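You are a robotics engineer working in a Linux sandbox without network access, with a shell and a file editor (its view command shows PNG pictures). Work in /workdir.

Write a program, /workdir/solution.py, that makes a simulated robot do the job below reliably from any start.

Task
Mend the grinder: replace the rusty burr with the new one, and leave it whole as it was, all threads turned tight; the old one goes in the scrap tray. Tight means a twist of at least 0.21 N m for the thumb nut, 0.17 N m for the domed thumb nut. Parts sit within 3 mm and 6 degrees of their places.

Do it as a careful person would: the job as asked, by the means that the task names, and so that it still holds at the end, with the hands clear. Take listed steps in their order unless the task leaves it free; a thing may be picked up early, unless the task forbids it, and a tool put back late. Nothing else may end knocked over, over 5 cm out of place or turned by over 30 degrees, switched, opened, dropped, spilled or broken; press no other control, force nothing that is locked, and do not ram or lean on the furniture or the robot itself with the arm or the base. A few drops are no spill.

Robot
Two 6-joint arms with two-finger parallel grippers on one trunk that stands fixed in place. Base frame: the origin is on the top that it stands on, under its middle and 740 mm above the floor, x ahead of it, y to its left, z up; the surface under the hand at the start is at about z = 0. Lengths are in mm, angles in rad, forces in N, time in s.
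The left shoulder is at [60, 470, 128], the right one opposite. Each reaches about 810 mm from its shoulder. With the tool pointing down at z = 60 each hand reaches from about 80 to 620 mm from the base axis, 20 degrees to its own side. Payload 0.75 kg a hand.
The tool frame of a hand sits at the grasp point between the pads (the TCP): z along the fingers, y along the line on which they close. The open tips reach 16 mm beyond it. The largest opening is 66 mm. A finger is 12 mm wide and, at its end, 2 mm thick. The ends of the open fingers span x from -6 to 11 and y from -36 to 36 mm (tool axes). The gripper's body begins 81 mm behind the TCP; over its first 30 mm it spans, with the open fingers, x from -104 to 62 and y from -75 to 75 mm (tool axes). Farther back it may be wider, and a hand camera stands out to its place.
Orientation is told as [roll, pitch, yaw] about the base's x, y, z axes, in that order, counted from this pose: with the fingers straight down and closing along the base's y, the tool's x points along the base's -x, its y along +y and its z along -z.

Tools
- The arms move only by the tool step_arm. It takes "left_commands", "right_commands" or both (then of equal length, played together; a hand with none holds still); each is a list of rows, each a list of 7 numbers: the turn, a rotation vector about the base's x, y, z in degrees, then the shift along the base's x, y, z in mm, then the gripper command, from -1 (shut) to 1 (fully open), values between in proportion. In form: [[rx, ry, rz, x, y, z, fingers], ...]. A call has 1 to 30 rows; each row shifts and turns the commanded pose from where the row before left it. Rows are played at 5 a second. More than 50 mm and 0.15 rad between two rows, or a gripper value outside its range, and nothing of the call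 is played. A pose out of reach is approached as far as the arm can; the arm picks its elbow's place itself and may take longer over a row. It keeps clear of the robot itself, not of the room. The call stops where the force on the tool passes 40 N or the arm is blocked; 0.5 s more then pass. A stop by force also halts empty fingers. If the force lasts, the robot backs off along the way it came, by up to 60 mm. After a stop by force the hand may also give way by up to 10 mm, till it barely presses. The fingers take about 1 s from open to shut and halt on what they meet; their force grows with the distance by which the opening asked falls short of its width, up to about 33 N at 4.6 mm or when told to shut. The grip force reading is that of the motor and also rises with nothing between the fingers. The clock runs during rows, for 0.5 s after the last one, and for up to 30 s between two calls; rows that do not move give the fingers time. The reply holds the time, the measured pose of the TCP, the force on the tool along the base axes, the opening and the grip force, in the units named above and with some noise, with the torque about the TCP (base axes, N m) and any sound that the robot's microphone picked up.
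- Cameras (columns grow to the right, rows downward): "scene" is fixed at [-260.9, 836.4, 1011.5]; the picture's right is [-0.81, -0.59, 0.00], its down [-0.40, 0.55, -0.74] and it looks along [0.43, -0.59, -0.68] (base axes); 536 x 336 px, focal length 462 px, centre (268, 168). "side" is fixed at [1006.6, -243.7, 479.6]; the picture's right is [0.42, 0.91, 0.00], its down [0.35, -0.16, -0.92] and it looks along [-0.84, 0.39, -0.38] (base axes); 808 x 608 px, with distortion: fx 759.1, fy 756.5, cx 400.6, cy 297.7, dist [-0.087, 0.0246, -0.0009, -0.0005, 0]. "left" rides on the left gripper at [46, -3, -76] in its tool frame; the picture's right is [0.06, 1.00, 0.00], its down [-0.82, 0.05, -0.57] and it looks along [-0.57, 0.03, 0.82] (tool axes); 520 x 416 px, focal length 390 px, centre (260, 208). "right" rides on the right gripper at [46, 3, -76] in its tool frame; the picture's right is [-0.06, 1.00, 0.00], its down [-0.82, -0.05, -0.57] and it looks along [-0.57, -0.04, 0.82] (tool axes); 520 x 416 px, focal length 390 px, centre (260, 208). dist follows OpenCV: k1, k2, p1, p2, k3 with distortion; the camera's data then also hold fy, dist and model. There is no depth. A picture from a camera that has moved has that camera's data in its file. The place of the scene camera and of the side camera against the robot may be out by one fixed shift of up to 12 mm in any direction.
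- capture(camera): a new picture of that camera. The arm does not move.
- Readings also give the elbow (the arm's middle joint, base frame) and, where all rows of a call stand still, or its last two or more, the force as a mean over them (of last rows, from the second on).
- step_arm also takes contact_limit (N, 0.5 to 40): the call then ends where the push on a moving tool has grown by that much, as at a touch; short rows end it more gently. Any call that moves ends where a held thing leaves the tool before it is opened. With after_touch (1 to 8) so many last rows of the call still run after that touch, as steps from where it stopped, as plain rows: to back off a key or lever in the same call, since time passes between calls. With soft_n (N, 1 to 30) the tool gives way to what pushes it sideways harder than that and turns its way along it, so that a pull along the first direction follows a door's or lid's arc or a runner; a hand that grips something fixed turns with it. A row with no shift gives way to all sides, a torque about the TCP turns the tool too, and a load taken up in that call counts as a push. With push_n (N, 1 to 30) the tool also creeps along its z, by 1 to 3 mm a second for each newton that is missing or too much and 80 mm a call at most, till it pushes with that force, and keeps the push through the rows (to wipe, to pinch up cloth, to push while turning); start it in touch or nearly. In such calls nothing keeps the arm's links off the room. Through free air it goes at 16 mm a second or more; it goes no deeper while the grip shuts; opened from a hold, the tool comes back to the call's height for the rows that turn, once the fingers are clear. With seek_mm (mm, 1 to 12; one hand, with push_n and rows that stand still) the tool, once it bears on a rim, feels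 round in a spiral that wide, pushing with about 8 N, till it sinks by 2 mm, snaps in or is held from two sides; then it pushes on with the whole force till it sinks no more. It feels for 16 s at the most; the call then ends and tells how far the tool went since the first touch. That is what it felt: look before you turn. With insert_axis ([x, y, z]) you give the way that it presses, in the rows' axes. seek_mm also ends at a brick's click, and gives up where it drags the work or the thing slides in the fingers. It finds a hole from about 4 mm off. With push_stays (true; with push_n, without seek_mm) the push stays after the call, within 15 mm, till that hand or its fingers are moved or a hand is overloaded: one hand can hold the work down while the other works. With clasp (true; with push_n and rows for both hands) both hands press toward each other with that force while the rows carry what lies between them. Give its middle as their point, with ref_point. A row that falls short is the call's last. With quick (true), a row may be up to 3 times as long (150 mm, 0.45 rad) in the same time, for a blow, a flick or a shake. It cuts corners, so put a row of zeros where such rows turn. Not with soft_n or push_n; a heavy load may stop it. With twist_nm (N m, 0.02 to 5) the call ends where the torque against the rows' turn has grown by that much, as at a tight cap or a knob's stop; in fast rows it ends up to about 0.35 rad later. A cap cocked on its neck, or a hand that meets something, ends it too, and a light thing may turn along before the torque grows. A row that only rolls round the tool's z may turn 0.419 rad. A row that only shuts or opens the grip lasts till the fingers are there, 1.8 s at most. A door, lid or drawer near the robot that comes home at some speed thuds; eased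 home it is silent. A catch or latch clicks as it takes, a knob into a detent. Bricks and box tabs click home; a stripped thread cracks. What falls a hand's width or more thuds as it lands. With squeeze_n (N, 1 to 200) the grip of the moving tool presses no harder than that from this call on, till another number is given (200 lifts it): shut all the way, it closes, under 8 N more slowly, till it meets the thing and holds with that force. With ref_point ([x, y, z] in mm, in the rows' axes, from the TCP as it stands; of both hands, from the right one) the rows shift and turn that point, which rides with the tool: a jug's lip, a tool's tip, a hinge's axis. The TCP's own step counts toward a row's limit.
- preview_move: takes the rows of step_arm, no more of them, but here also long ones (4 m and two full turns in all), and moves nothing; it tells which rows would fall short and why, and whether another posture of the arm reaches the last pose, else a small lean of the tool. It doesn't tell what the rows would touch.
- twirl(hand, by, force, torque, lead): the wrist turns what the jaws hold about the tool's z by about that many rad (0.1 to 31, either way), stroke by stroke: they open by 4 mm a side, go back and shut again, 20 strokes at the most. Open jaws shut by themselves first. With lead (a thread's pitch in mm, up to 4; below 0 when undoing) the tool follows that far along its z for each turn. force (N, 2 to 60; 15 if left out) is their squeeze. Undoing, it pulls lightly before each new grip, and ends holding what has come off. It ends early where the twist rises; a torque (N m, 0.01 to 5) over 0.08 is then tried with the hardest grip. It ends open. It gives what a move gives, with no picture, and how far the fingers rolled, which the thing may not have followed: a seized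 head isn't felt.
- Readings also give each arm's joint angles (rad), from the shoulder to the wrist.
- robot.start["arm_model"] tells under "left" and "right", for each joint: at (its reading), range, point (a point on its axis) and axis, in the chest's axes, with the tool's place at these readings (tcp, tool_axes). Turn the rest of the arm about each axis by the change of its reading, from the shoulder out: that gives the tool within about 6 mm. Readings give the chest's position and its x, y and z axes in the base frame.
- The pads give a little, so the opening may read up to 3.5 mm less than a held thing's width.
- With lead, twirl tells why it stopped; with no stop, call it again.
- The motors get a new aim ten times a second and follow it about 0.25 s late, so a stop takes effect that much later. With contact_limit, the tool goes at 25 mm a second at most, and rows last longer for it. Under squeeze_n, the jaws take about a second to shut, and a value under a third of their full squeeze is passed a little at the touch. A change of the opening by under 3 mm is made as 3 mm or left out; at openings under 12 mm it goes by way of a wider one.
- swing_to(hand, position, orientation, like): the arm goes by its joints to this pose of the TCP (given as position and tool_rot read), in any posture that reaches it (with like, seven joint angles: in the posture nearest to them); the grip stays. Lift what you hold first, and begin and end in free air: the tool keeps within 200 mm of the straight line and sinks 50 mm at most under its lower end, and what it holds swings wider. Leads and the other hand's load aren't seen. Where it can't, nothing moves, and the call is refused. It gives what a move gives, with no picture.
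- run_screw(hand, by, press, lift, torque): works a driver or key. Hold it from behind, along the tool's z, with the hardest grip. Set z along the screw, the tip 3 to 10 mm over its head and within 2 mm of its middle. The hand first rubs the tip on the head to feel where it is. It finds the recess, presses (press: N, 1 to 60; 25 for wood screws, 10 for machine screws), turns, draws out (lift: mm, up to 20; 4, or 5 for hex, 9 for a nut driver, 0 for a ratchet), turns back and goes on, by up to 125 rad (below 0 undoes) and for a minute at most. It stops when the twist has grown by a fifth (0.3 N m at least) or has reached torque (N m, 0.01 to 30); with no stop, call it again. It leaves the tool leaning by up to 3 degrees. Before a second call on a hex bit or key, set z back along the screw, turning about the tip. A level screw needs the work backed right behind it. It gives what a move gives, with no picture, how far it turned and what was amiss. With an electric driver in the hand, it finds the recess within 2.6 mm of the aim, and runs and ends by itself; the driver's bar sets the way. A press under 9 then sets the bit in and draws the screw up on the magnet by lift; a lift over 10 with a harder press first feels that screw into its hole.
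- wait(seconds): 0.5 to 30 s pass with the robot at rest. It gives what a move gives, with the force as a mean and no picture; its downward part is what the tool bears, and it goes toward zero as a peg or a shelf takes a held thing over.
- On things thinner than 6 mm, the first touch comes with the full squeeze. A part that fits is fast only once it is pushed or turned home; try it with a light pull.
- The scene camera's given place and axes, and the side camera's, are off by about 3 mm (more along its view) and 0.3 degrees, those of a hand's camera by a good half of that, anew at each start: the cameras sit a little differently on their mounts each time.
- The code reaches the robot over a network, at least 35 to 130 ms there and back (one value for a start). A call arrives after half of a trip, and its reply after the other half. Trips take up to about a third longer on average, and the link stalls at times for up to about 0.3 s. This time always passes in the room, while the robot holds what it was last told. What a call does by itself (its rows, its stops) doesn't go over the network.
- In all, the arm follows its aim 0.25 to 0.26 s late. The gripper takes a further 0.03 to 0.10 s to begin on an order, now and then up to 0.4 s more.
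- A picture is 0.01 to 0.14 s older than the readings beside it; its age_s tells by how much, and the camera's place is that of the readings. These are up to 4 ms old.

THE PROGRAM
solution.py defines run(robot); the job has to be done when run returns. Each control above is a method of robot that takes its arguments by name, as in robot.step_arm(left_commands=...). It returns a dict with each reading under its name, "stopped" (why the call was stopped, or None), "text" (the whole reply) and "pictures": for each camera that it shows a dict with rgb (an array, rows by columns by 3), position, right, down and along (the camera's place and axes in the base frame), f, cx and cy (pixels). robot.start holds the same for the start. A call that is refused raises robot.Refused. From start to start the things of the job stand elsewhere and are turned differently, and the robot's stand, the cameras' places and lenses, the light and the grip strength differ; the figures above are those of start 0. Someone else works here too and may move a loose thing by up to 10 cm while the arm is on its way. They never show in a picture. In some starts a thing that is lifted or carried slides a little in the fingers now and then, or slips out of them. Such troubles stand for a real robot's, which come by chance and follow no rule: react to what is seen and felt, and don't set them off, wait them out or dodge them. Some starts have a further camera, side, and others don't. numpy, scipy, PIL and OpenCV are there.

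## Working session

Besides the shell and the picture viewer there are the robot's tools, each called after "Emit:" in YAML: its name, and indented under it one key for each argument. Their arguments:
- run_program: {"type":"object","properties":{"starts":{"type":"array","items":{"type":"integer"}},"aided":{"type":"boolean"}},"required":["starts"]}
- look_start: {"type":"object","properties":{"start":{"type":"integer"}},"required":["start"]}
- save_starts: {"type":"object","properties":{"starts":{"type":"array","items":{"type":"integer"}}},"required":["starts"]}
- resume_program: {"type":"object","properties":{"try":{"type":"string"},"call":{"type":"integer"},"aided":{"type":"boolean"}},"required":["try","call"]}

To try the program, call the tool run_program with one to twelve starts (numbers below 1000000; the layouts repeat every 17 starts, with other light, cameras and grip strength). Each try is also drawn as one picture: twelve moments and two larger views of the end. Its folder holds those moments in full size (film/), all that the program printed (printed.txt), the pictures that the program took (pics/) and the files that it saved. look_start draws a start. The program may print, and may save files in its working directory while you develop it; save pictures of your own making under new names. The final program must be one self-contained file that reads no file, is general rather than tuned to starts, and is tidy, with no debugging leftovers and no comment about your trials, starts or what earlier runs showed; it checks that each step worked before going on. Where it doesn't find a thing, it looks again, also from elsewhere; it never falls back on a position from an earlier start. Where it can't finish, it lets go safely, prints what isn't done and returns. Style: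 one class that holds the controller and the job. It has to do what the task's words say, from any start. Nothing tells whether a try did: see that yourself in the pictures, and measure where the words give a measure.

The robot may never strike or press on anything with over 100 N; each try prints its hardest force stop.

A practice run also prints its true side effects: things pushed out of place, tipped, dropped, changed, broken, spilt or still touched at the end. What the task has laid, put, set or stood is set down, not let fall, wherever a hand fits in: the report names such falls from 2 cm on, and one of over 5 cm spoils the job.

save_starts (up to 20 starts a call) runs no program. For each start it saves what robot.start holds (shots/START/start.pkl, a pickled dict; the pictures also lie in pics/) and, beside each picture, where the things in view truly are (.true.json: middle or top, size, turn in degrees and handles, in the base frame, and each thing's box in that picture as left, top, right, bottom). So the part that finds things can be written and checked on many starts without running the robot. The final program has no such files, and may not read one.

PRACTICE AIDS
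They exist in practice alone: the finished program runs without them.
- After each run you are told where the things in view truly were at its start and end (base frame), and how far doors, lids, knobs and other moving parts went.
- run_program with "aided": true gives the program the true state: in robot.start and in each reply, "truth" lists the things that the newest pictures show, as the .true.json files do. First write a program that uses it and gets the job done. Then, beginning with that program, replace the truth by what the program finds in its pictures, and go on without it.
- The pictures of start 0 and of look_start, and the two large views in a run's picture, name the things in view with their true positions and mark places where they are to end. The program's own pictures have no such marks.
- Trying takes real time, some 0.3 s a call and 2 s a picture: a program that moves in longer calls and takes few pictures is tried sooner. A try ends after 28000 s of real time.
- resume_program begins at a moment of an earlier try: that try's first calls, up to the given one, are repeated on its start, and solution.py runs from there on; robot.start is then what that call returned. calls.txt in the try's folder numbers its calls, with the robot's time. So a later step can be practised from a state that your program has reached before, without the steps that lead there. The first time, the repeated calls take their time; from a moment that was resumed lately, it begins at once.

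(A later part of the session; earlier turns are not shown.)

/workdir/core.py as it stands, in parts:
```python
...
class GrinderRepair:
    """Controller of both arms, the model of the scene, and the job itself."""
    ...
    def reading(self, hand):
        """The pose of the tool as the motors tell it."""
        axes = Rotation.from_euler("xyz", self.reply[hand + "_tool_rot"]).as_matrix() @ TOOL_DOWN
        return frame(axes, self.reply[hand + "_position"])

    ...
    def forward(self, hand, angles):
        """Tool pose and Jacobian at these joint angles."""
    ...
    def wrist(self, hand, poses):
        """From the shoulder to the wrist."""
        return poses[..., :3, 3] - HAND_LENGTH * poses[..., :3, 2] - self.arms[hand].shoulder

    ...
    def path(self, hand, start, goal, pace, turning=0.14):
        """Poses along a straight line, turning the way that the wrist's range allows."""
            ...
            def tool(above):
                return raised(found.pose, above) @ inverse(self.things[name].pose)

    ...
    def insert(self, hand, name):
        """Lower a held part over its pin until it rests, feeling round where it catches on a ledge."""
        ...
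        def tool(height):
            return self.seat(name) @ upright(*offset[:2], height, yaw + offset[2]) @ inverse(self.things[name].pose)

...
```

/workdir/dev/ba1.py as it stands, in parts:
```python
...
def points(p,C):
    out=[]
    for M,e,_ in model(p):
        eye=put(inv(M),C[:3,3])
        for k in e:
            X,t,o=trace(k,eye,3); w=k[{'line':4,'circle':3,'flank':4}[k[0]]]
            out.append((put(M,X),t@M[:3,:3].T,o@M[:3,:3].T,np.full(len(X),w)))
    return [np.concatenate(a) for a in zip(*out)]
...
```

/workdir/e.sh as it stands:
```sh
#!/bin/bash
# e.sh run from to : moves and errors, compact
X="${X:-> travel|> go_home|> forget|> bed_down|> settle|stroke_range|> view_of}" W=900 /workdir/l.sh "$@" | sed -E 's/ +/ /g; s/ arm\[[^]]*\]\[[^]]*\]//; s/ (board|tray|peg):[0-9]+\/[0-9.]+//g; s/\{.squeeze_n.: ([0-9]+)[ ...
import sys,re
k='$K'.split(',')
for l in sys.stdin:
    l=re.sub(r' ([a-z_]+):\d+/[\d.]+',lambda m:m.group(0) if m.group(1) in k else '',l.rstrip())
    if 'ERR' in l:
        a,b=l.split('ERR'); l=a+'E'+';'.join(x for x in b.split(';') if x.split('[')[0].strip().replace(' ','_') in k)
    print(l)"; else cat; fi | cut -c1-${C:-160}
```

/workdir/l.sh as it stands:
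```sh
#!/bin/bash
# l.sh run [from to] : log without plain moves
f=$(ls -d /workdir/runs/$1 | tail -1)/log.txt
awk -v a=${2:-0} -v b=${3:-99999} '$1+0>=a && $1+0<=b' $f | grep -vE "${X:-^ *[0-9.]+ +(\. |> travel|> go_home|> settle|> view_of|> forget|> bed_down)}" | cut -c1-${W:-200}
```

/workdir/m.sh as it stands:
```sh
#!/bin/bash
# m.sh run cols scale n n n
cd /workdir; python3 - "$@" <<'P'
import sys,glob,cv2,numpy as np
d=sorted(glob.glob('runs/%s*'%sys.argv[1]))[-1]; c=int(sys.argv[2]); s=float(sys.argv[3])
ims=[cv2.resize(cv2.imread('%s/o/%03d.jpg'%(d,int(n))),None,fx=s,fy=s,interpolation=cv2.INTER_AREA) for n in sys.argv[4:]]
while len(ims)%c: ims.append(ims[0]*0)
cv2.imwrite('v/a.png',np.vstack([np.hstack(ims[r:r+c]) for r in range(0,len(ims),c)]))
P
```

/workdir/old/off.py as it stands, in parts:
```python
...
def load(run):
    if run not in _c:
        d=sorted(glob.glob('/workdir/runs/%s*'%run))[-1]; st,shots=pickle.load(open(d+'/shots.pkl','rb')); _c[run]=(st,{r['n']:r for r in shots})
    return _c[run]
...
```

```bash
cd /workdir && K=body,rusty_burr C=175 X='^ *[0-9.]+ +(\. |> travel|> go_home|> settle|> view_of|> forget|> bed_down)' ./e.sh 017_start4 1026 1130; echo; K=body,domed_nut,crank C=175 X='> travel|> go_home|> settle|> view_of|> forget|> bed_down' ./e.sh 017_start15 145 335 | sed -E 's/F\[[^]]*\] //'
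```

```text
1026.2 ==== step 7 call 482 wall 1750 cpu 48: put the rusty burr in the tray
1026.2 > bring(rusty burr, _)
1026.2 plan rusty burr 1.1s: right yaw 63 lean 25
1026.2 > take(right, rusty burr, [2.0 -1.6 20.7])
1026.2 > approach(right, rusty burr, _, 87.94)
1040.3 #99 r body:238/0.79 rusty_burr:7/0.52 E body[-4.2 -2.7 -0.0] y1.0
1044.0 > follow(_, rusty burr)
1044.0 match rusty burr n=1 reach 4 0.3s: 0.27[357.7 47.3 103.0]
1044.0 match rusty burr n=1 reach 64 0.0s: 0.27[357.7 47.3 103.0]
1044.0 #100 r body:264/0.81 rusty_burr:74/0.47 E body[-4.4 -2.8 -0.0] y1.0; rusty burr[-4.3 -2.9 0.0] t0/0
1047.4 > follow(_, rusty burr)
1047.4 match rusty burr n=1 reach 4 0.2s: 0.23[357.6 47.2 103.0]
1047.4 match rusty burr n=1 reach 64 0.0s: 0.23[357.6 47.2 103.0]
1047.4 #101 r body:274/0.65 rusty_burr:123/0.30 E body[-4.5 -2.9 -0.0] y0.8
1047.4 !! SETBACK the rusty burr isn't where it was
1047.4 > recover()
1047.4 > put_away(right)
1047.4 > lower_away(right)
1047.4 > back_off(right)
1055.8 > search(rusty burr, [358.6 47.9 103.0])
1068.3 match rusty burr n=11 reach 44 0.3s: 0.29[549.5 -53.7 13.0] 0.27[554.9 -25.9 13.0] 0.26[545.6 181.3 13.0]
1068.3 match rusty burr n=11 reach 6 0.0s: 0.31[549.5 -53.7 13.0] 0.22[553.4 -27.4 13.0] 0.21[539.4 182.7 13.0]
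1068.3 #102 l body:402/0.78 E body[-4.6 -3.0 -0.0] y0.7
1071.8 match rusty burr n=6 reach 44 0.3s: 0.25[331.4 -191.0 25.0] 0.17[179.7 -39.5 24.9] 0.14[304.6 110.6 25.0]
1071.8 match rusty burr n=6 reach 6 0.0s: 0.25[334.5 -192.7 25.0] 0.16[179.9 -45.2 24.9] 0.13[357.3 -100.4 25.0]
1071.8 #103 l body:405/0.81 E body[-5.2 -3.0 -0.0] y0.6
1076.5 match rusty burr n=5 reach 44 0.3s: 0.25[347.0 -156.5 25.0] 0.17[495.1 83.3 13.0] 0.16[351.5 -186.4 25.0]
1076.5 match rusty burr n=5 reach 6 0.0s: 0.19[343.7 -183.1 25.0] 0.19[347.0 -156.5 25.0] 0.14[493.8 82.3 13.0]
1076.5 #104 l body:356/0.89 E body[-4.9 -2.9 -0.0] y0.6
1080.2 match rusty burr n=2 reach 44 0.3s: 0.27[326.2 -160.4 25.0] 0.18[180.3 -87.4 25.0]
1080.2 match rusty burr n=2 reach 6 0.0s: 0.28[326.8 -157.0 25.0] 0.14[180.3 -87.4 25.0]
1080.2 > examine(rusty burr, [326.8 -157.0 12.0])
1080.2 #105 l body:357/0.77 E body[-4.9 -2.8 -0.0] y0.7
1091.1 match rusty burr n=130 reach 44 0.6s: 0.36[333.9 -139.1 25.7] 0.30[326.5 -142.5 31.7] 0.28[330.1 -150.1 31.7]
1091.1 match rusty burr n=60 reach 6 0.1s: 0.28[330.1 -151.3 31.7] 0.27[330.7 -155.6 25.7] 0.26[334.6 -139.7 25.7]
1091.1 #106 r body:46/0.76 rusty_burr:105/0.50 E body[-4.7 -2.4 -0.0] y0.8; rusty burr[-32.2 -201.5 -72.7] t73/0
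1096.1 #107 r body:87/0.68 rusty_burr:99/0.24 E body[-4.6 -1.7 -0.0] y0.7; rusty burr[-30.0 -200.9 -76.7] t73/0
1101.7 < examine = False
1101.7 #108 r body:11/0.67 rusty_burr:70/0.21 E body[-4.6 -1.9 -0.0] y0.7
1111.9 match rusty burr n=2 reach 44 0.3s: 0.16[526.5 224.1 13.0] 0.13[459.2 213.4 25.0]
1111.9 match rusty burr n=2 reach 6 0.0s: 0.09[524.8 225.0 13.0] 0.04[464.4 211.9 24.9]
1111.9 #109 l body:319/0.78 E body[-4.4 -2.2 -0.0] y0.6
1116.7 match rusty burr n=2 reach 44 0.3s: 0.12[387.1 -221.7 25.0] 0.10[488.6 -108.1 12.9]
1116.7 match rusty burr n=2 reach 6 0.0s: 0.11[487.9 -98.5 12.9]
1116.7 #110 l body:256/0.88 E body[-4.1 -2.1 -0.0] y0.7
1127.9 match rusty burr n=1 reach 44 0.3s: 0.15[376.0 -26.3 25.0]
1127.9 match rusty burr n=1 reach 6 0.0s: 0.13[370.6 -28.3 25.0]
1127.9 #111 r body:287/0.66 E body[-4.1 -2.2 -0.0] y0.6

 145.2 . r1 [292.1 -231.4 158.2] y-11 l0 T0.05 w66.1
 145.2 ==== step 1 call 46 wall 236 cpu 26: take off the domed nut
 145.2 > unscrew(domed nut)
 145.2 > stroke_range(right, domed nut)
 145.2 < stroke_range = (-2.75,2.75)
 145.2 > approach(right, domed nut, _, 25)
 151.2 . r26 [337.2 -35.1 221.4] y-100 l0 T-0.03 w33.8 miss[2.3 1.4 -11.1][-1.0 0.5 -0.0]
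 151.2 > follow(_, domed nut)
 151.2 match domed nut n=1 reach 4 0.2s: 0.11[336.1 -35.1 176.4]
 151.2 match domed nut n=1 reach 64 0.0s: 0.55[339.6 -44.0 176.4]
 151.2 #22 r body:126/0.66 crank:66/0.39 domed_nut:69/0.64 E body[0.6 -1.2 0.0] y-0.8; domed nut[3.1 -6.5 0.4] t0/0
 155.0 . r12 [334.9 -35.9 219.3] y-100 l1 T0.00 w33.8 miss[0.3 0.4 1.8][0.5 -0.2 -0.0]
 155.0 #23 r body:119/0.73 crank:64/0.40 domed_nut:70/0.67 E body[0.4 -1.3 0.0] y-0.9; domed nut[2.8 -6.4 0.5] t0/0
 158.8 . r14 [333.6 -36.8 199.4] y-100 l0 T-0.01 w33.8 miss[-0.8 -0.5 -2.1][-0.0 0.2 0.1]
 158.8 #24 r body:125/0.70 crank:72/0.41 domed_nut:82/0.60 E body[0.3 -1.4 0.0] y-1.0; domed nut[2.6 -6.3 0.5] t0/0
 162.5 . r13 [333.6 -37.2 187.7] y-100 l0 T-0.02 w33.8 miss[-0.7 -0.9 0.2][-0.0 0.0 -0.0]
 162.5 #25 r body:128/0.73 crank:77/0.33 domed_nut:87/0.66 E body[0.2 -1.4 0.0] y-1.1; domed nut[2.5 -6.3 0.5] t0/0
 165.9 . r12 [333.5 -37.3 191.2] y-100 l0 T0.03 w33.8 miss[-0.7 -0.9 3.7][0.3 -0.2 0.2]
 169.0 . r12 [334.0 -36.3 184.7] y-100 l0 T-0.01 w33.8 miss[-0.2 0.1 -2.8][-0.3 0.2 0.1]
 172.1 . r12 [332.9 -35.7 187.6] y-100 l0 T0.01 w33.8 miss[-1.3 0.7 0.1][0.1 -0.1 0.1]
 175.2 . r12 [332.9 -35.9 188.5] y-100 l0 T-0.01 w33.8 miss[-1.3 0.5 1.0][0.1 -0.1 0.1]
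 176.2 . r1 [336.5 -37.6 188.7] y-100 l0 T0.00 w23.9 sq200
 179.8 . r15 [337.7 -39.1 189.3] y-146 l0 T-0.06 w23.6
 179.8 > comes_free(right)
 183.1 . r13 [337.9 -39.1 189.5] y-146 l1 T-0.03 w23.6 miss[0.2 -0.0 -5.3][-0.6 0.6 0.1]
 186.2 . r12 [337.8 -39.2 189.3] y-146 l0 T-0.02 w23.6 miss[0.1 -0.1 0.0][0.2 -0.0 0.0]
 186.2 < comes_free = False
 190.0 . r15 [337.5 -39.2 189.8] y-99 l0 T0.00 w33.8
 190.0 #26 r body:127/0.69 crank:63/0.39 domed_nut:86/0.70 E body[0.1 -1.4 0.0] y-1.0; domed nut[2.5 -6.3 0.2] t0/0
 193.4 . r12 [333.8 -37.0 188.1] y-100 l0 T0.02 w33.8 miss[-0.4 -0.5 0.6][0.1 0.1 -0.1]
 194.5 . r1 [336.6 -37.8 188.0] y-100 l0 T-0.04 w23.6 sq200
 198.1 . r15 [340.0 -39.0 188.8] y-146 l1 T-0.03 w23.6
 198.1 > comes_free(right)
 201.4 . r13 [340.2 -38.8 188.9] y-146 l1 T0.06 w23.6 miss[0.2 0.2 -5.4][-0.6 0.4 0.1]
 204.4 . r12 [340.1 -38.9 188.8] y-146 l1 T0.04 w23.6 miss[0.1 0.1 0.0][0.0 -0.1 0.1]
 204.4 < comes_free = False
 208.3 . r15 [339.8 -39.1 190.1] y-99 l1 T-0.02 w33.8
 208.3 > follow(_, body)
 208.3 match body n=1 reach 4 0.4s: 0.30[335.7 -36.0 92.0]
 208.3 match body n=11 reach 64 0.3s: 0.41[337.2 -39.5 92.0] 0.32[337.9 -42.9 92.0] 0.32[338.8 -43.3 92.0]
 208.3 #27 r body:136/0.83 crank:68/0.63 domed_nut:87/0.36 E body[1.7 -5.6 0.0] y-1.2
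 208.3 !! SETBACK the domed nut isn't where it was
 208.3 > recover()
 208.3 > put_away(right)
 208.3 > lower_away(right)
 208.3 > back_off(right)
 210.4 . r1 [340.1 -38.4 190.4] y-99 l1 T0.00 w33.8
 211.2 . r1 [340.1 -38.5 190.4] y-99 l1 T0.01 w33.8
 214.9 . r15 [340.1 -38.3 203.3] y-99 l1 T-0.01 w33.8 miss[0.3 0.6 -1.6][-0.2 0.2 0.1]
 217.9 . r12 [340.4 -37.5 219.3] y-99 l1 T0.01 w33.8 miss[0.6 1.4 -0.6][-0.0 -0.1 0.1]
 217.9 > search(domed nut, [340.1 -45.4 178.1])
 226.5 . r36 [289.8 -114.9 368.6] y57 l6 T-0.04 w65.7 miss[2.0 2.9 3.5][0.2 -0.1 -0.1]
 226.5 match domed nut n=48 reach 44 0.5s: 0.33[273.9 -45.5 102.1] 0.33[366.1 -111.2 102.1] 0.31[275.1 -46.5 102.1]
 226.5 match domed nut n=46 reach 6 0.1s: 0.45[363.7 -111.3 102.1] 0.37[273.7 -43.4 100.4] 0.36[312.6 38.7 102.1]
 226.5 > examine(domed nut, [366.9 -121.2 102.1])
 226.5 #28 r body:119/0.65 crank:99/0.49 E body[1.5 -5.5 0.0] y-1.0
 231.5 . r17 [350.3 -128.2 188.6] y50 l0 T0.03 w65.7 miss[-2.2 -3.8 -0.9][-0.2 0.0 0.1]
 231.5 match domed nut n=130 reach 44 0.7s: 0.37[364.5 -94.5 104.9] 0.34[365.1 -93.1 101.2] 0.34[365.3 -93.4 103.1]
 231.5 match domed nut n=60 reach 6 0.1s: 0.28[383.7 -103.7 102.1] 0.20[371.5 -116.6 104.8]
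 231.5 #29 r body:104/0.68 crank:23/0.35 domed_nut:68/0.61 E body[1.5 -5.3 0.0] y-1.0; domed nut[47.6 -68.6 -74.7] t82/0
 236.6 . r16 [385.4 -120.8 190.2] y100 l0 T0.02 w65.7 miss[-1.2 -0.2 -0.5][0.0 -0.1 -0.1]
 236.6 #30 r body:207/0.73 crank:98/0.36 domed_nut:79/0.19 E body[1.2 -5.2 0.0] y-0.9; domed nut[48.6 -67.9 -77.5] t82/0
 242.4 . r24 [366.0 -101.5 186.0] y-3 l0 T-0.04 w65.7 miss[-1.4 0.5 -1.9][0.1 0.1 0.2]
 242.4 < examine = False
 242.4 > examine(domed nut, [273.7 -43.4 110.8])
 242.4 #31 r body:60/0.82 crank:40/0.23 domed_nut:34/0.09 E body[1.0 -5.3 0.0] y-1.0
 248.5 . r25 [265.2 -26.0 189.0] y-68 l0 T0.00 w65.7 miss[-2.2 1.3 1.2][0.4 -0.3 0.1]
 248.5 match domed nut n=130 reach 44 0.6s: 0.20[295.4 -54.2 103.1] 0.20[261.1 -32.6 102.1] 0.19[284.9 -35.8 102.1]
 248.5 match domed nut n=60 reach 6 0.1s: 0.32[285.6 -37.5 102.1] 0.21[260.1 -34.7 102.1] 0.19[291.4 -46.9 105.8]
 248.5 #32 r body:147/0.71 crank:126/0.16 domed_nut:86/0.53 E body[0.8 -5.0 0.0] y-0.8; domed nut[-49.3 -3.9 -76.7] t90/0
 253.2 . r14 [282.5 -24.5 183.4] y-70 l1 T-0.05 w65.7 miss[1.8 -1.8 -5.3][-0.5 0.4 -0.2]
 253.2 #33 r body:153/0.78 crank:179/0.17 domed_nut:54/0.04 E body[0.8 -4.9 0.0] y-0.7; domed nut[-49.4 -3.8 -76.9] t90/0
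 257.1 . r14 [281.3 -22.3 189.4] y-69 l0 T0.00 w65.7 miss[0.8 0.4 0.9][0.1 0.1 0.0]
 257.1 < examine = False
 257.1 > examine(domed nut, [323.0 38.7 102.1])
 257.1 #34 r body:153/0.78 crank:175/0.18 domed_nut:53/0.05 E body[0.7 -4.7 0.0] y-0.7
 263.9 . r29 [281.5 -434.7 299.1] y0 l1 T0.00 w65.7 miss[1.5 -2.3 9.1][-0.0 -0.7 0.0]
 269.7 . l25 [304.2 55.5 179.9] y-60 l1 T-0.01 w66.1 miss[0.3 1.9 -9.5][0.9 0.3 0.0]
 269.7 match domed nut n=130 reach 44 0.7s: 0.27[298.8 49.5 104.8] 0.24[307.3 54.2 102.2] 0.24[310.4 32.0 101.9]
 269.7 match domed nut n=60 reach 6 0.1s: 0.34[305.6 54.0 102.2] 0.28[318.6 15.1 102.1] 0.27[319.7 16.4 104.8]
 269.7 #35 l body:241/0.76 crank:119/0.41 E body[0.9 -4.1 0.0] y-0.7
 275.8 . l21 [302.7 17.2 191.9] y-9 l0 T-0.03 w66.1 miss[0.0 -1.7 -0.3][-0.4 0.0 -0.1]
 275.8 #36 l body:172/0.82 crank:58/0.48 E body[0.8 -4.2 0.0] y-0.7
 282.5 . l28 [326.4 30.7 186.8] y-112 l1 T-0.01 w66.1 miss[0.3 -1.8 -5.4][0.5 0.3 0.1]
 282.5 < examine = False
 282.5 #37 l body:167/0.67 crank:193/0.33 domed_nut:5/0.56 E body[1.4 -3.9 0.0] y-0.8
 288.8 . l26 [279.3 430.6 300.6] y0 l1 T0.04 w66.1 miss[-0.7 -1.8 10.6][-0.2 -0.8 0.0]
 295.0 . r27 [293.2 -106.2 338.9] y57 l3 T0.04 w65.7 miss[0.3 3.7 -8.1][-0.6 0.4 -0.1]
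 295.0 match domed nut n=60 reach 44 0.5s: 0.35[342.7 -117.7 102.1] 0.33[270.2 -13.0 22.4] 0.31[384.7 -126.2 24.1]
 295.0 match domed nut n=58 reach 6 0.1s: 0.41[368.5 -110.8 24.1] 0.37[270.5 -15.5 22.4] 0.37[433.7 -83.3 24.1]
 295.0 > examine(domed nut, [436.9 -93.1 24.1])
 295.0 #38 r body:141/0.60 crank:112/0.48 E body[1.4 -3.9 0.0] y-0.7
 300.5 . r19 [430.5 -119.5 147.6] y92 l0 T-0.02 w65.7 miss[-4.2 -4.6 -1.1][0.2 0.1 0.2]
 300.5 match domed nut n=130 reach 44 0.6s: 0.27[412.5 -95.1 24.2] 0.26[411.7 -96.2 24.1] 0.26[413.3 -99.0 26.8]
 300.5 match domed nut n=60 reach 6 0.1s: 0.33[411.7 -95.1 24.1] 0.26[406.3 -81.5 24.1] 0.26[411.3 -99.1 26.8]
 300.5 #39 r body:166/0.80 domed_nut:37/0.63 E body[1.6 -3.7 0.0] y-0.6; domed nut[76.0 -60.5 -155.2] t94/0
 304.2 . r10 [417.7 -126.4 146.7] y98 l0 T0.05 w65.7 miss[1.1 0.4 -0.7][-0.3 -0.1 0.1]
 304.2 #40 r body:165/0.74 crank:4/0.15 domed_nut:34/0.64 E body[1.6 -3.8 0.0] y-0.7; domed nut[75.7 -60.2 -156.5] t94/0
 310.3 . r25 [442.0 -95.3 144.3] y179 l0 T0.02 w65.7 miss[-1.4 0.7 -1.7][-0.1 0.1 0.0]
 310.3 > follow(_, body)
 310.3 match body n=1 reach 4 0.5s: 0.50[337.5 -40.6 92.0]
 310.3 match body n=11 reach 64 0.3s: 0.53[337.4 -41.5 92.0] 0.44[336.1 -42.2 92.0] 0.42[338.8 -39.8 92.0]
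 310.3 < examine = True
 310.3 < search = True
 310.3 #41 r body:169/0.41 domed_nut:61/0.43 E body[1.6 -4.1 0.0] y-0.8; domed nut[75.6 -59.3 -159.9] t93/0
 312.6 . r1 [442.0 -93.9 144.5] y178 l0 T0.01 w65.7
 312.6 ==== step 2 call 107 wall 447 cpu 39: take off the crank
 312.6 > bring(crank, _)
 312.6 plan crank 0.1s: right yaw 22 lean 0
 312.6 > take(right, crank, [0.0 3.0 19.0])
 312.6 > approach(right, crank, _, 24.05)
 323.1 . r45 [340.9 -36.1 213.6] y22 l0 T-0.03 w35.7 miss[0.4 1.7 -4.4][-0.2 0.3 -0.1]
 323.1 > follow(_, crank)
 323.1 match crank n=1 reach 4 0.0s: 0.19[304.8 -53.7 171.9]
 323.1 match crank n=11 reach 64 0.1s: 0.27[310.4 -55.9 171.9] 0.26[309.0 -38.9 171.9] 0.26[310.0 -54.7 171.9]
 323.1 #42 r body:67/0.72 crank:118/0.36 E body[1.6 -4.1 0.0] y-0.7
 323.1 !! SETBACK the crank isn't where it was
 323.1 > recover()
 323.1 > put_away(right)
 323.1 > lower_away(right)
 323.1 > back_off(right)
 324.6 . r1 [339.7 -34.8 212.2] y21 l0 T0.01 w35.7
 325.5 . r1 [339.7 -34.9 212.2] y21 l0 T0.01 w35.7
 325.5 > search(crank, [308.3 -52.5 171.9])
 329.6 . r15 [282.4 -119.0 243.0] y58 l1 T0.01 w65.7 miss[-0.5 -0.6 9.4][0.6 -0.3 0.1]
 329.6 match crank n=324 reach 44 1.1s: 0.32[556.0 -3.8 17.9] 0.31[266.4 1.8 29.9] 0.30[287.4 -23.2 29.9]
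 329.6 match crank n=60 reach 6 0.1s: 0.35[368.6 -112.0 29.9] 0.34[413.2 77.9 29.9] 0.34[329.2 77.0 29.9]
 329.6 > examine(crank, [425.0 110.4 12.0])
 329.6 #43 r body:212/0.61 domed_nut:6/0.31 E body[1.7 -4.2 0.0] y-0.8
```

```bash
cd /workdir && grep "#" runs/017_start15/log.txt | head -28 | cut -c1-210; ./m.sh 017_start15 2 0.9 19 22 25 27
```

```text
   1.1 #1 l arm[0.0 0.0 0.0][0.0 0.0 0.0] left_fingers:166/0.96
   2.2 #2 r arm[0.0 0.0 0.0][0.0 0.0 0.0] right_fingers:162/0.94
  12.7      #3 l arm[0.0 0.0 0.0][0.0 0.0 0.0] 
  39.5     #4 r arm[-1.7 5.8 -1.7][-5.0 -2.0 1.7] body:123/0.79 ring:12/0.56 hopper:181/0.80 first_nut:54/0.85 second_nut:64/0.84 crank:89/0.68 domed_nut:48/0.83  ERR body[-5.6 -4.4 0.0] y2.1
  47.9     #5 r arm[-1.0 6.7 -2.9][-5.1 -1.6 0.1] body:160/0.80 ring:13/0.39 hopper:159/0.83 first_nut:52/0.87 second_nut:60/0.81 crank:71/0.85 domed_nut:46/0.84  ERR body[-5.7 -4.8 0.0] y0.9
  54.5    #6 r arm[-0.7 8.1 -3.0][-4.9 -1.2 -0.1] body:150/0.76 ring:15/0.60 hopper:175/0.74 first_nut:61/0.87 second_nut:60/0.83 crank:89/0.70 domed_nut:44/0.87  ERR body[-5.4 -4.4 0.0] y0.9
  67.3   #7 l arm[3.0 -7.2 -0.1][1.0 -0.8 -1.8] body:151/0.90 ring:16/0.62 hopper:136/0.89 first_nut:11/0.73 second_nut:50/0.89 crank:85/0.83 domed_nut:50/0.92  ERR body[-2.5 -1.4 0.0] y0.6
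  72.9    #8 l arm[3.7 -6.8 -0.2][1.2 -0.7 -2.1] body:127/0.87 ring:17/0.73 hopper:170/0.76 first_nut:69/0.85 second_nut:60/0.90 crank:106/0.83 domed_nut:50/0.90  ERR body[-2.3 -1.3 0.0] y0.4
  78.7    #9 l arm[3.6 -6.8 -0.2][1.1 -0.7 -2.0] board:59/0.94
  83.9     #10 l arm[1.0 -3.2 0.7][0.6 -0.7 -3.0] board:110/0.94 body:127/0.82 ring:17/0.60 hopper:16/0.75 first_nut:47/0.85  ERR body[-0.0 -2.0 0.0] y-0.3
  88.6     #11 l arm[-0.4 -3.7 -0.1][0.6 -0.4 -3.3] board:108/0.96 body:62/0.72 new_burr:108/0.86  ERR body[-0.1 -2.1 0.0] y-0.0
  93.8     #12 l arm[-0.2 -3.9 -1.1][0.6 -0.7 -3.2] board:118/0.95 body:23/0.52 new_burr:109/0.82  ERR body[-0.0 -2.0 0.0] y-0.0
  99.6    #13 l arm[-0.2 -3.2 -0.8][0.6 -0.7 -3.3] board:111/0.97 new_burr:108/0.82
 104.3     #14 l arm[1.1 -0.1 1.1][0.4 -0.7 -3.1] board:110/0.94 body:123/0.80 new_burr:17/0.42 ring:19/0.63 hopper:16/0.55 first_nut:47/0.81  ERR body[1.5 -1.6 0.0] y-0.3
 108.7     #15 l arm[0.3 0.0 1.2][0.6 -0.3 -3.1] board:32/0.89 body:30/0.85 new_burr:35/0.50 peg:26/0.53  ERR body[1.9 -2.2 0.0] y-0.3
 113.3     #16 l arm[0.2 0.0 1.1][0.4 -0.4 -2.8] board:93/0.96 peg:26/0.63 new_burr:59/0.34
 119.0     #17 l arm[-0.3 1.0 0.8][0.4 -0.5 -3.6] board:74/0.95 peg:26/0.57 body:17/0.76 new_burr:98/0.26  ERR body[1.9 -2.4 0.0] y-0.3
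 128.9     #18 r arm[3.6 -1.9 -0.4][-5.5 -1.0 0.2] board:121/0.81 body:69/0.71 ring:6/0.27 hopper:70/0.66 second_nut:54/0.84 crank:6/0.51 domed_nut:5/0.56  ERR body[0.9 -1.3 0.0] y-0.5
 133.6     #19 r arm[2.5 -0.4 -0.8][-5.6 -1.1 1.2] board:57/0.87 body:66/0.73 ring:2/0.19 hopper:28/0.46 second_nut:45/0.77 tray:134/0.90  ERR body[0.7 -1.3 0.0] y-0.6
 138.3     #20 r arm[1.7 -2.1 -0.5][-5.3 -1.1 1.7] board:90/0.84 tray:148/0.75 body:131/0.51 ring:14/0.32 hopper:23/0.59 second_nut:16/0.57  ERR body[0.8 -0.9 0.0] y-0.7; tray[-1.2 -3.8 -0.4] y-0.6 t0/0
 144.1 #21 r arm[2.2 -2.7 -1.4][-5.0 -1.2 1.9] board:86/0.96 tray:148/0.80 body:32/0.74  ERR body[1.0 -1.2 0.0] y-0.5; tray[-1.7 -3.2 -0.4] y-0.5 t0/0
 151.2   #22 r arm[3.0 -0.2 -1.7][-4.3 -1.3 -1.4] board:164/0.98 tray:60/0.57 body:126/0.66 ring:8/0.27 hopper:133/0.32 second_nut:24/0.29 crank:66/0.39 domed_nut:69/0.64  ERR body[0.6 -1.2 0.0] y-0.8; domed nu
 155.0   #23 r arm[3.0 0.1 -1.6][-4.3 -1.3 -1.3] board:160/0.98 tray:66/0.58 body:119/0.73 ring:2/0.01 hopper:137/0.31 second_nut:30/0.28 crank:64/0.40 domed_nut:70/0.67  ERR body[0.4 -1.3 0.0] y-0.9; domed nut
 158.8   #24 r arm[2.9 0.0 -2.0][-4.5 -1.3 -0.9] board:163/0.98 tray:66/0.61 body:125/0.70 ring:2/0.01 hopper:125/0.27 second_nut:26/0.44 crank:72/0.41 domed_nut:82/0.60  ERR body[0.3 -1.4 0.0] y-1.0; domed nut
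 162.5    #25 r arm[2.8 0.1 -1.8][-4.6 -1.3 -0.6] board:164/0.98 tray:66/0.63 body:128/0.73 ring:4/0.44 hopper:123/0.28 second_nut:23/0.21 crank:77/0.33 domed_nut:87/0.66  ERR body[0.2 -1.4 0.0] y-1.1; domed nu
 190.0   #26 r arm[2.8 0.1 -1.8][-4.5 -1.3 -1.0] board:157/0.98 tray:79/0.68 body:127/0.69 ring:3/0.43 hopper:131/0.28 second_nut:39/0.28 crank:63/0.39 domed_nut:86/0.70  ERR body[0.1 -1.4 0.0] y-1.0; domed nut
 208.3  #27 r arm[2.9 0.3 -2.0][-4.6 -1.3 -0.9] board:155/0.97 tray:87/0.71 body:136/0.83 ring:12/0.61 hopper:125/0.86 second_nut:31/0.87 crank:68/0.63 domed_nut:87/0.36  ERR body[1.7 -5.6 0.0] y-1.2; tray[-1.2
 226.5     #28 r arm[2.6 0.3 -1.0][-3.9 -1.2 -2.4] board:171/0.98 body:119/0.65 new_burr:40/0.32 ring:11/0.64 hopper:142/0.78 first_nut:46/0.82 second_nut:51/0.84 crank:99/0.49  ERR body[1.5 -5.5 0.0] y-1.0
```

View /workdir/v/a.png

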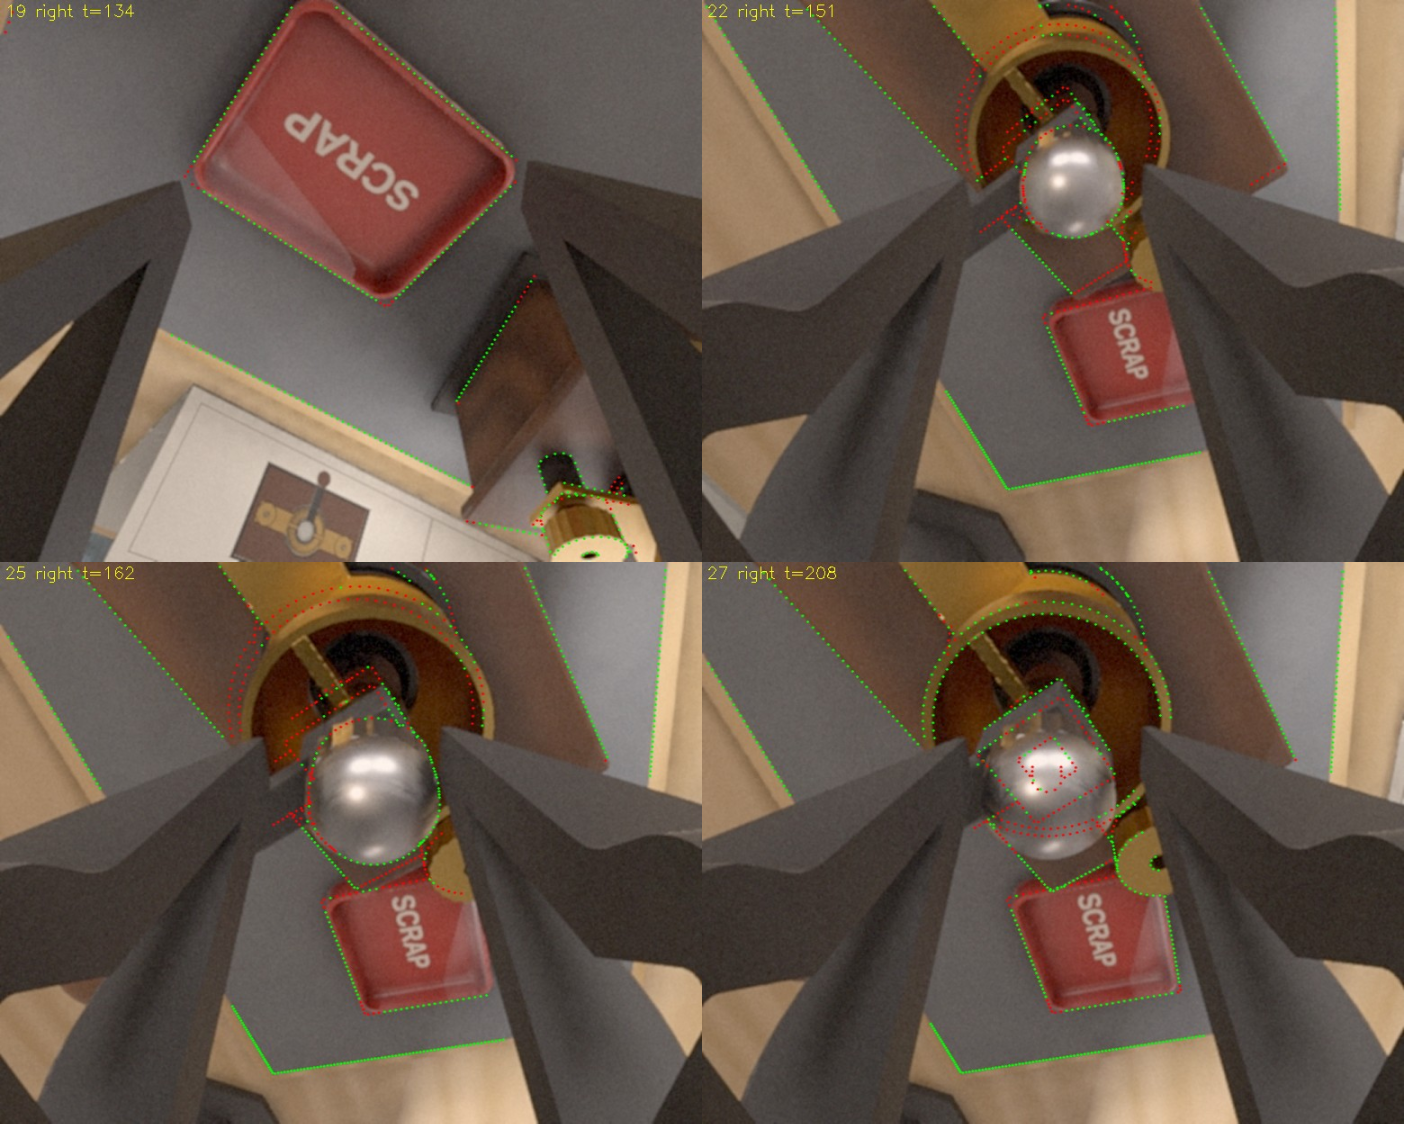

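```bash
cd /workdir && cat dev/land.py dev/off.py; python3 - <<'P'
import pickle,glob,sys
sys.path.insert(0,'dev'); from dbg import *
for run,ns in (('017_start3',[30,47,48,49,56]),('017_start4',[30,50,54]),('017_start1',[24,25,26,27,60,61,62]),('017_start5',[48,49]),('017_start15',[25]),('017_start0',[113,120])):
    st=pickle.load(open(f'runs/{run}/s/start.pkl','rb')); j=GrinderRepair(Record(start=st))
    for n in ns:
        r=pickle.load(open(f'runs/{run}/s/{n:03d}.pkl','rb')); h=r['hand']; j.reply=r['after']['reply']
        q=j.reply[h+'_joint angles']; rd=j.reading(h); fk=j.forward(h,np.array(q)[JOINTS])[0]
        print(run,n,h,np.round(q,3),'stretch %.1f'%np.linalg.norm(j.wrist(h,rd)),'fk-read',np.round(gap(rd,fk)[:3],1),np.round(rd[:3,3]))
    print(j.arms['left'].points.round(1).tolist(), j.arms['left'].tool[:3,3])
P
./m.sh 017_start4 2 0.9 100 101
```

```text
import sys,re; sys.path.insert(0,'/workdir/dev')
from off import *
rows=[]
for d in sorted(glob.glob('/workdir/runs/%s_*'%sys.argv[1])):
    st=pickle.load(open(d+'/s/start.pkl','rb')); j=GrinderRepair(Record(start=st)); last=None; prevfar=True
    for l in open(d+'/log.txt'):
        m=re.search(r'#(\d+) ([lr]) ',l)
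        if m:
            r=pickle.load(open(d+'/s/%03d.pkl'%int(m.group(1)),'rb')); h=r['hand']; j.reply=r['before']['reply']
            p=j.reading(h); w=carry(p,-200*UP)-j.arms[h].shoulder; last=(h[0],np.linalg.norm(w),j.reply[h+'_joint angles'][3],j.azimuth(h,p[:3,3]),p[:3,3],np.hypot(*w[:2]))
        m=re.search(r'\. ([lr])(\d+) \[(.*?)\].* w([\d.]+) +miss\[(.*?)\]',l)
        if m and last and m.group(1)==last[0] and int(m.group(2))<=9 and float(m.group(4))>30:
            p=np.array(m.group(3).split(),float); miss=np.array(m.group(5).split(),float)@turn(last[3]*UP)
            if np.linalg.norm(p-last[4])<25: rows.append((last[1],last[2],*miss,last[5],int(d.split('start')[-1])))
R=np.array(rows)
for a,b in((0,500),(500,540),(540,560),(560,570),(570,578),(578,584),(584,590),(590,596),(596,620)):
    s=R[(R[:,0]>=a)&(R[:,0]<b)]
    if len(s): print(a,b,len(s),'q3 %.2f'%s[:,1].mean(),'out %.0f'%s[:,5].mean(),'rms',np.sqrt((s[:,2:5]**2).mean(0)),sorted(set(s[:,6].astype(int).tolist())))
import sys,glob; sys.path.insert(0,'/workdir/dev')
from dbg import *
def folder(run): return sorted(glob.glob('/workdir/runs/%s'%run) or glob.glob('/workdir/runs/%s*'%run))[-1]
def record(run,n): return pickle.load(open(folder(run)+'/s/%03d.pkl'%n,'rb'))
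def restore(run,n,when='after',cls=GrinderRepair):
    st=pickle.load(open(folder(run)+'/s/start.pkl','rb')); r=record(run,n); snap=r[when]
    j=cls(Record(start=st)); j.reply=snap['reply']
    for name,(on,pose,known) in snap['things'].items():
        t=j.things[name]; t.on,t.pose,t.known=on,pose.copy(),known
    j.covariance=snap['cov'].astype(float)
    v=j.as_view(r['hand'],r['picture']); v.truth=r['truth']
    return j,v
def ray(j,v,uv,name):
    cam=inverse(j.where(name))@j.where(v.hand+' camera')
    return cam[:3,3],cam[:3,:3]@np.r_[(np.array(uv,float)-v.centre)/v.f,1]
def on_plane(j,v,uv,name,z):
    e,d=ray(j,v,uv,name); return e+d*(z-e[2])/d[2]
def zoom(j,v,names,centre,half,s):
    c=project(v,j.where(v.hand+' camera'),centre); x0,y0=np.clip(np.round(c-half).astype(int),0,v.size-2*np.array(half)*np.ones(2,int))
    hx,hy=np.array(half)*np.ones(2,int)
    im=cv2.resize((255*(v.rgb[y0:y0+2*hy,x0:x0+2*hx,::-1]/255.)**.65).astype(np.uint8),None,fx=s,fy=s,interpolation=cv2.INTER_CUBIC)
    if names:
        seen=j.edges_in(v,names,spacing=3.5)
        for p in seen.pixels: cv2.circle(im,tuple(int(round(a*16)) for a in (p-(x0,y0)+.5)*s-.5),14,(0,255,0),-1,cv2.LINE_AA,4)
    cv2.putText(im,'%d,%d'%(x0,y0),(4,16),0,.5,(0,255,255),1)
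    return im
def sheet(ims,c):
    H=max(i.shape[0] for i in ims); W=max(i.shape[1] for i in ims)
    ims=[np.pad(i,((0,H-i.shape[0]),(0,W-i.shape[1]),(0,0))) for i in ims]
    while len(ims)%c: ims.append(ims[0]*0)
    cv2.imwrite('/workdir/v/a.png',np.vstack([np.hstack(ims[r:r+c]) for r in range(0,len(ims),c)]))
017_start3 30 left [ 0.93  0.53  0.    0.93 -0.06  1.68 -2.74] stretch 566.0 fk-read [-0.2  0.2 -0.6] [368.  75. 191.]
017_start3 47 left [ 0.98  0.79  0.    0.58 -0.06  1.72 -1.09] stretch 595.0 fk-read [-0.6 -0.3 -0. ] [384.  13. 159.]
017_start3 48 left [ 0.98  0.83  0.    0.59 -0.06  1.7  -1.09] stretch 594.4 fk-read [-0.5 -0.2  0.4] [385.  11. 133.]
017_start3 49 left [ 0.97  0.82  0.    0.59 -0.06  1.71 -1.07] stretch 594.2 fk-read [-0.6  0.1 -0. ] [386.  14. 139.]
017_start3 56 left [ 0.98  0.79  0.    0.62 -0.06  1.69 -1.25] stretch 592.3 fk-read [-0.6 -0.  -0.4] [384.  14. 147.]
[[59.8, 470.0, 80.0], [59.8, 470.0, 128.0], [126.8, 354.6, 403.2], [221.6, 191.4, 469.5], [269.0, 109.8, 502.6], [268.3, 111.0, 397.9]] [267.8 112.  302.9]
017_start4 30 left [ 0.91  0.56  0.    0.87  0.08  1.68 -2.8 ] stretch 571.8 fk-read [ 0.3  0.4 -0.2] [362.  55. 193.]
017_start4 50 right [ 0.98  0.81  0.    0.59 -0.04  1.7   0.22] stretch 594.2 fk-read [-0.1 -0.1  0.3] [382.  -8. 142.]
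017_start4 54 right [ 0.98  0.82  0.    0.56 -0.04  1.74  0.25] stretch 595.8 fk-read [0.1 0.  0.6] [376. -10. 144.]
[[60.0, 470.0, 80.0], [60.0, 470.0, 128.0], [121.3, 365.3, 408.8], [217.2, 201.4, 471.6], [265.2, 119.5, 503.0], [264.5, 120.6, 398.3]] [264.  121.6 303.3]
017_start1 24 right [0.9  0.09 0.   1.69 0.02 1.34 0.96] stretch 444.5 fk-read [-0.1 -0.  -0.2] [ 296. -166.  158.]
017_start1 25 left [ 0.93  0.65  0.    0.63 -0.05  1.67 -1.21] stretch 592.1 fk-read [0.2 0.4 0.5] [402.  33. 221.]
017_start1 26 left [ 0.94  0.7   0.    0.56 -0.07  1.75 -1.15] stretch 596.0 fk-read [-0.2  0.6 -0.1] [396.  35. 214.]
017_start1 27 left [ 0.94  0.72  0.    0.57 -0.07  1.74 -1.15] stretch 595.4 fk-read [-0.2  0.2  0.6] [398.  34. 197.]
017_start1 60 left [ 0.86  0.56  0.    0.95 -0.04  1.65 -1.63] stretch 563.7 fk-read [-0.4  0.2 -0.1] [397.  93. 171.]
017_start1 61 left [ 0.88  0.51  0.    1.04 -0.06  1.59 -1.59] stretch 552.8 fk-read [-0.1  0.3 -0.1] [388.  95. 167.]
017_start1 62 left [ 0.88  0.52  0.    1.09 -0.06  1.54 -1.59] stretch 546.5 fk-read [-0.   0.2 -0.6] [389.  94. 150.]
[[60.0, 470.1, 80.0], [60.0, 470.1, 128.0], [127.3, 354.3, 403.0], [222.0, 191.2, 469.4], [269.4, 109.6, 502.6], [268.7, 110.7, 397.9]] [268.1 111.7 302.9]
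017_start5 48 left [ 1.06  0.59  0.    1.01 -0.07  1.54 -1.59] stretch 556.8 fk-read [-0.3  0.3  0.6] [325.  26. 137.]
017_start5 49 left [ 1.06  0.6   0.    0.99 -0.07  1.55 -1.56] stretch 559.4 fk-read [0.1 0.1 0.5] [327.  24. 138.]
[[60.0, 470.2, 80.0], [60.0, 470.2, 128.0], [116.4, 374.1, 412.9], [212.9, 209.5, 472.7], [261.2, 127.2, 502.6], [260.5, 128.4, 397.9]] [260.  129.5 302.9]
017_start15 25 right [0.98 0.59 0.   0.82 0.08 1.75 2.72] stretch 576.5 fk-read [ 0.1 -0.   0.7] [332. -40. 190.]
[[60.0, 470.0, 80.0], [60.0, 470.0, 128.0], [156.5, 294.9, 359.5], [241.5, 140.9, 454.6], [284.0, 63.8, 502.2], [283.3, 65.1, 397.5]] [282.7  66.2 302.5]
017_start0 113 left [1.1  0.66 0.   0.71 0.02 1.7  0.01] stretch 585.6 fk-read [ 0.1 -0.  -0.4] [300. -13. 190.]
017_start0 120 left [ 1.1   0.61  0.    0.93  0.02  1.52 -0.01] stretch 565.8 fk-read [-0.6  0.1 -0.3] [299. -12. 148.]
[[60.0, 470.0, 80.0], [60.0, 470.0, 128.0], [17.2, 470.1, 430.9], [207.0, 469.6, 494.0], [301.8, 469.3, 525.6], [301.0, 469.5, 420.8]] [300.3 469.6 325.8]
```

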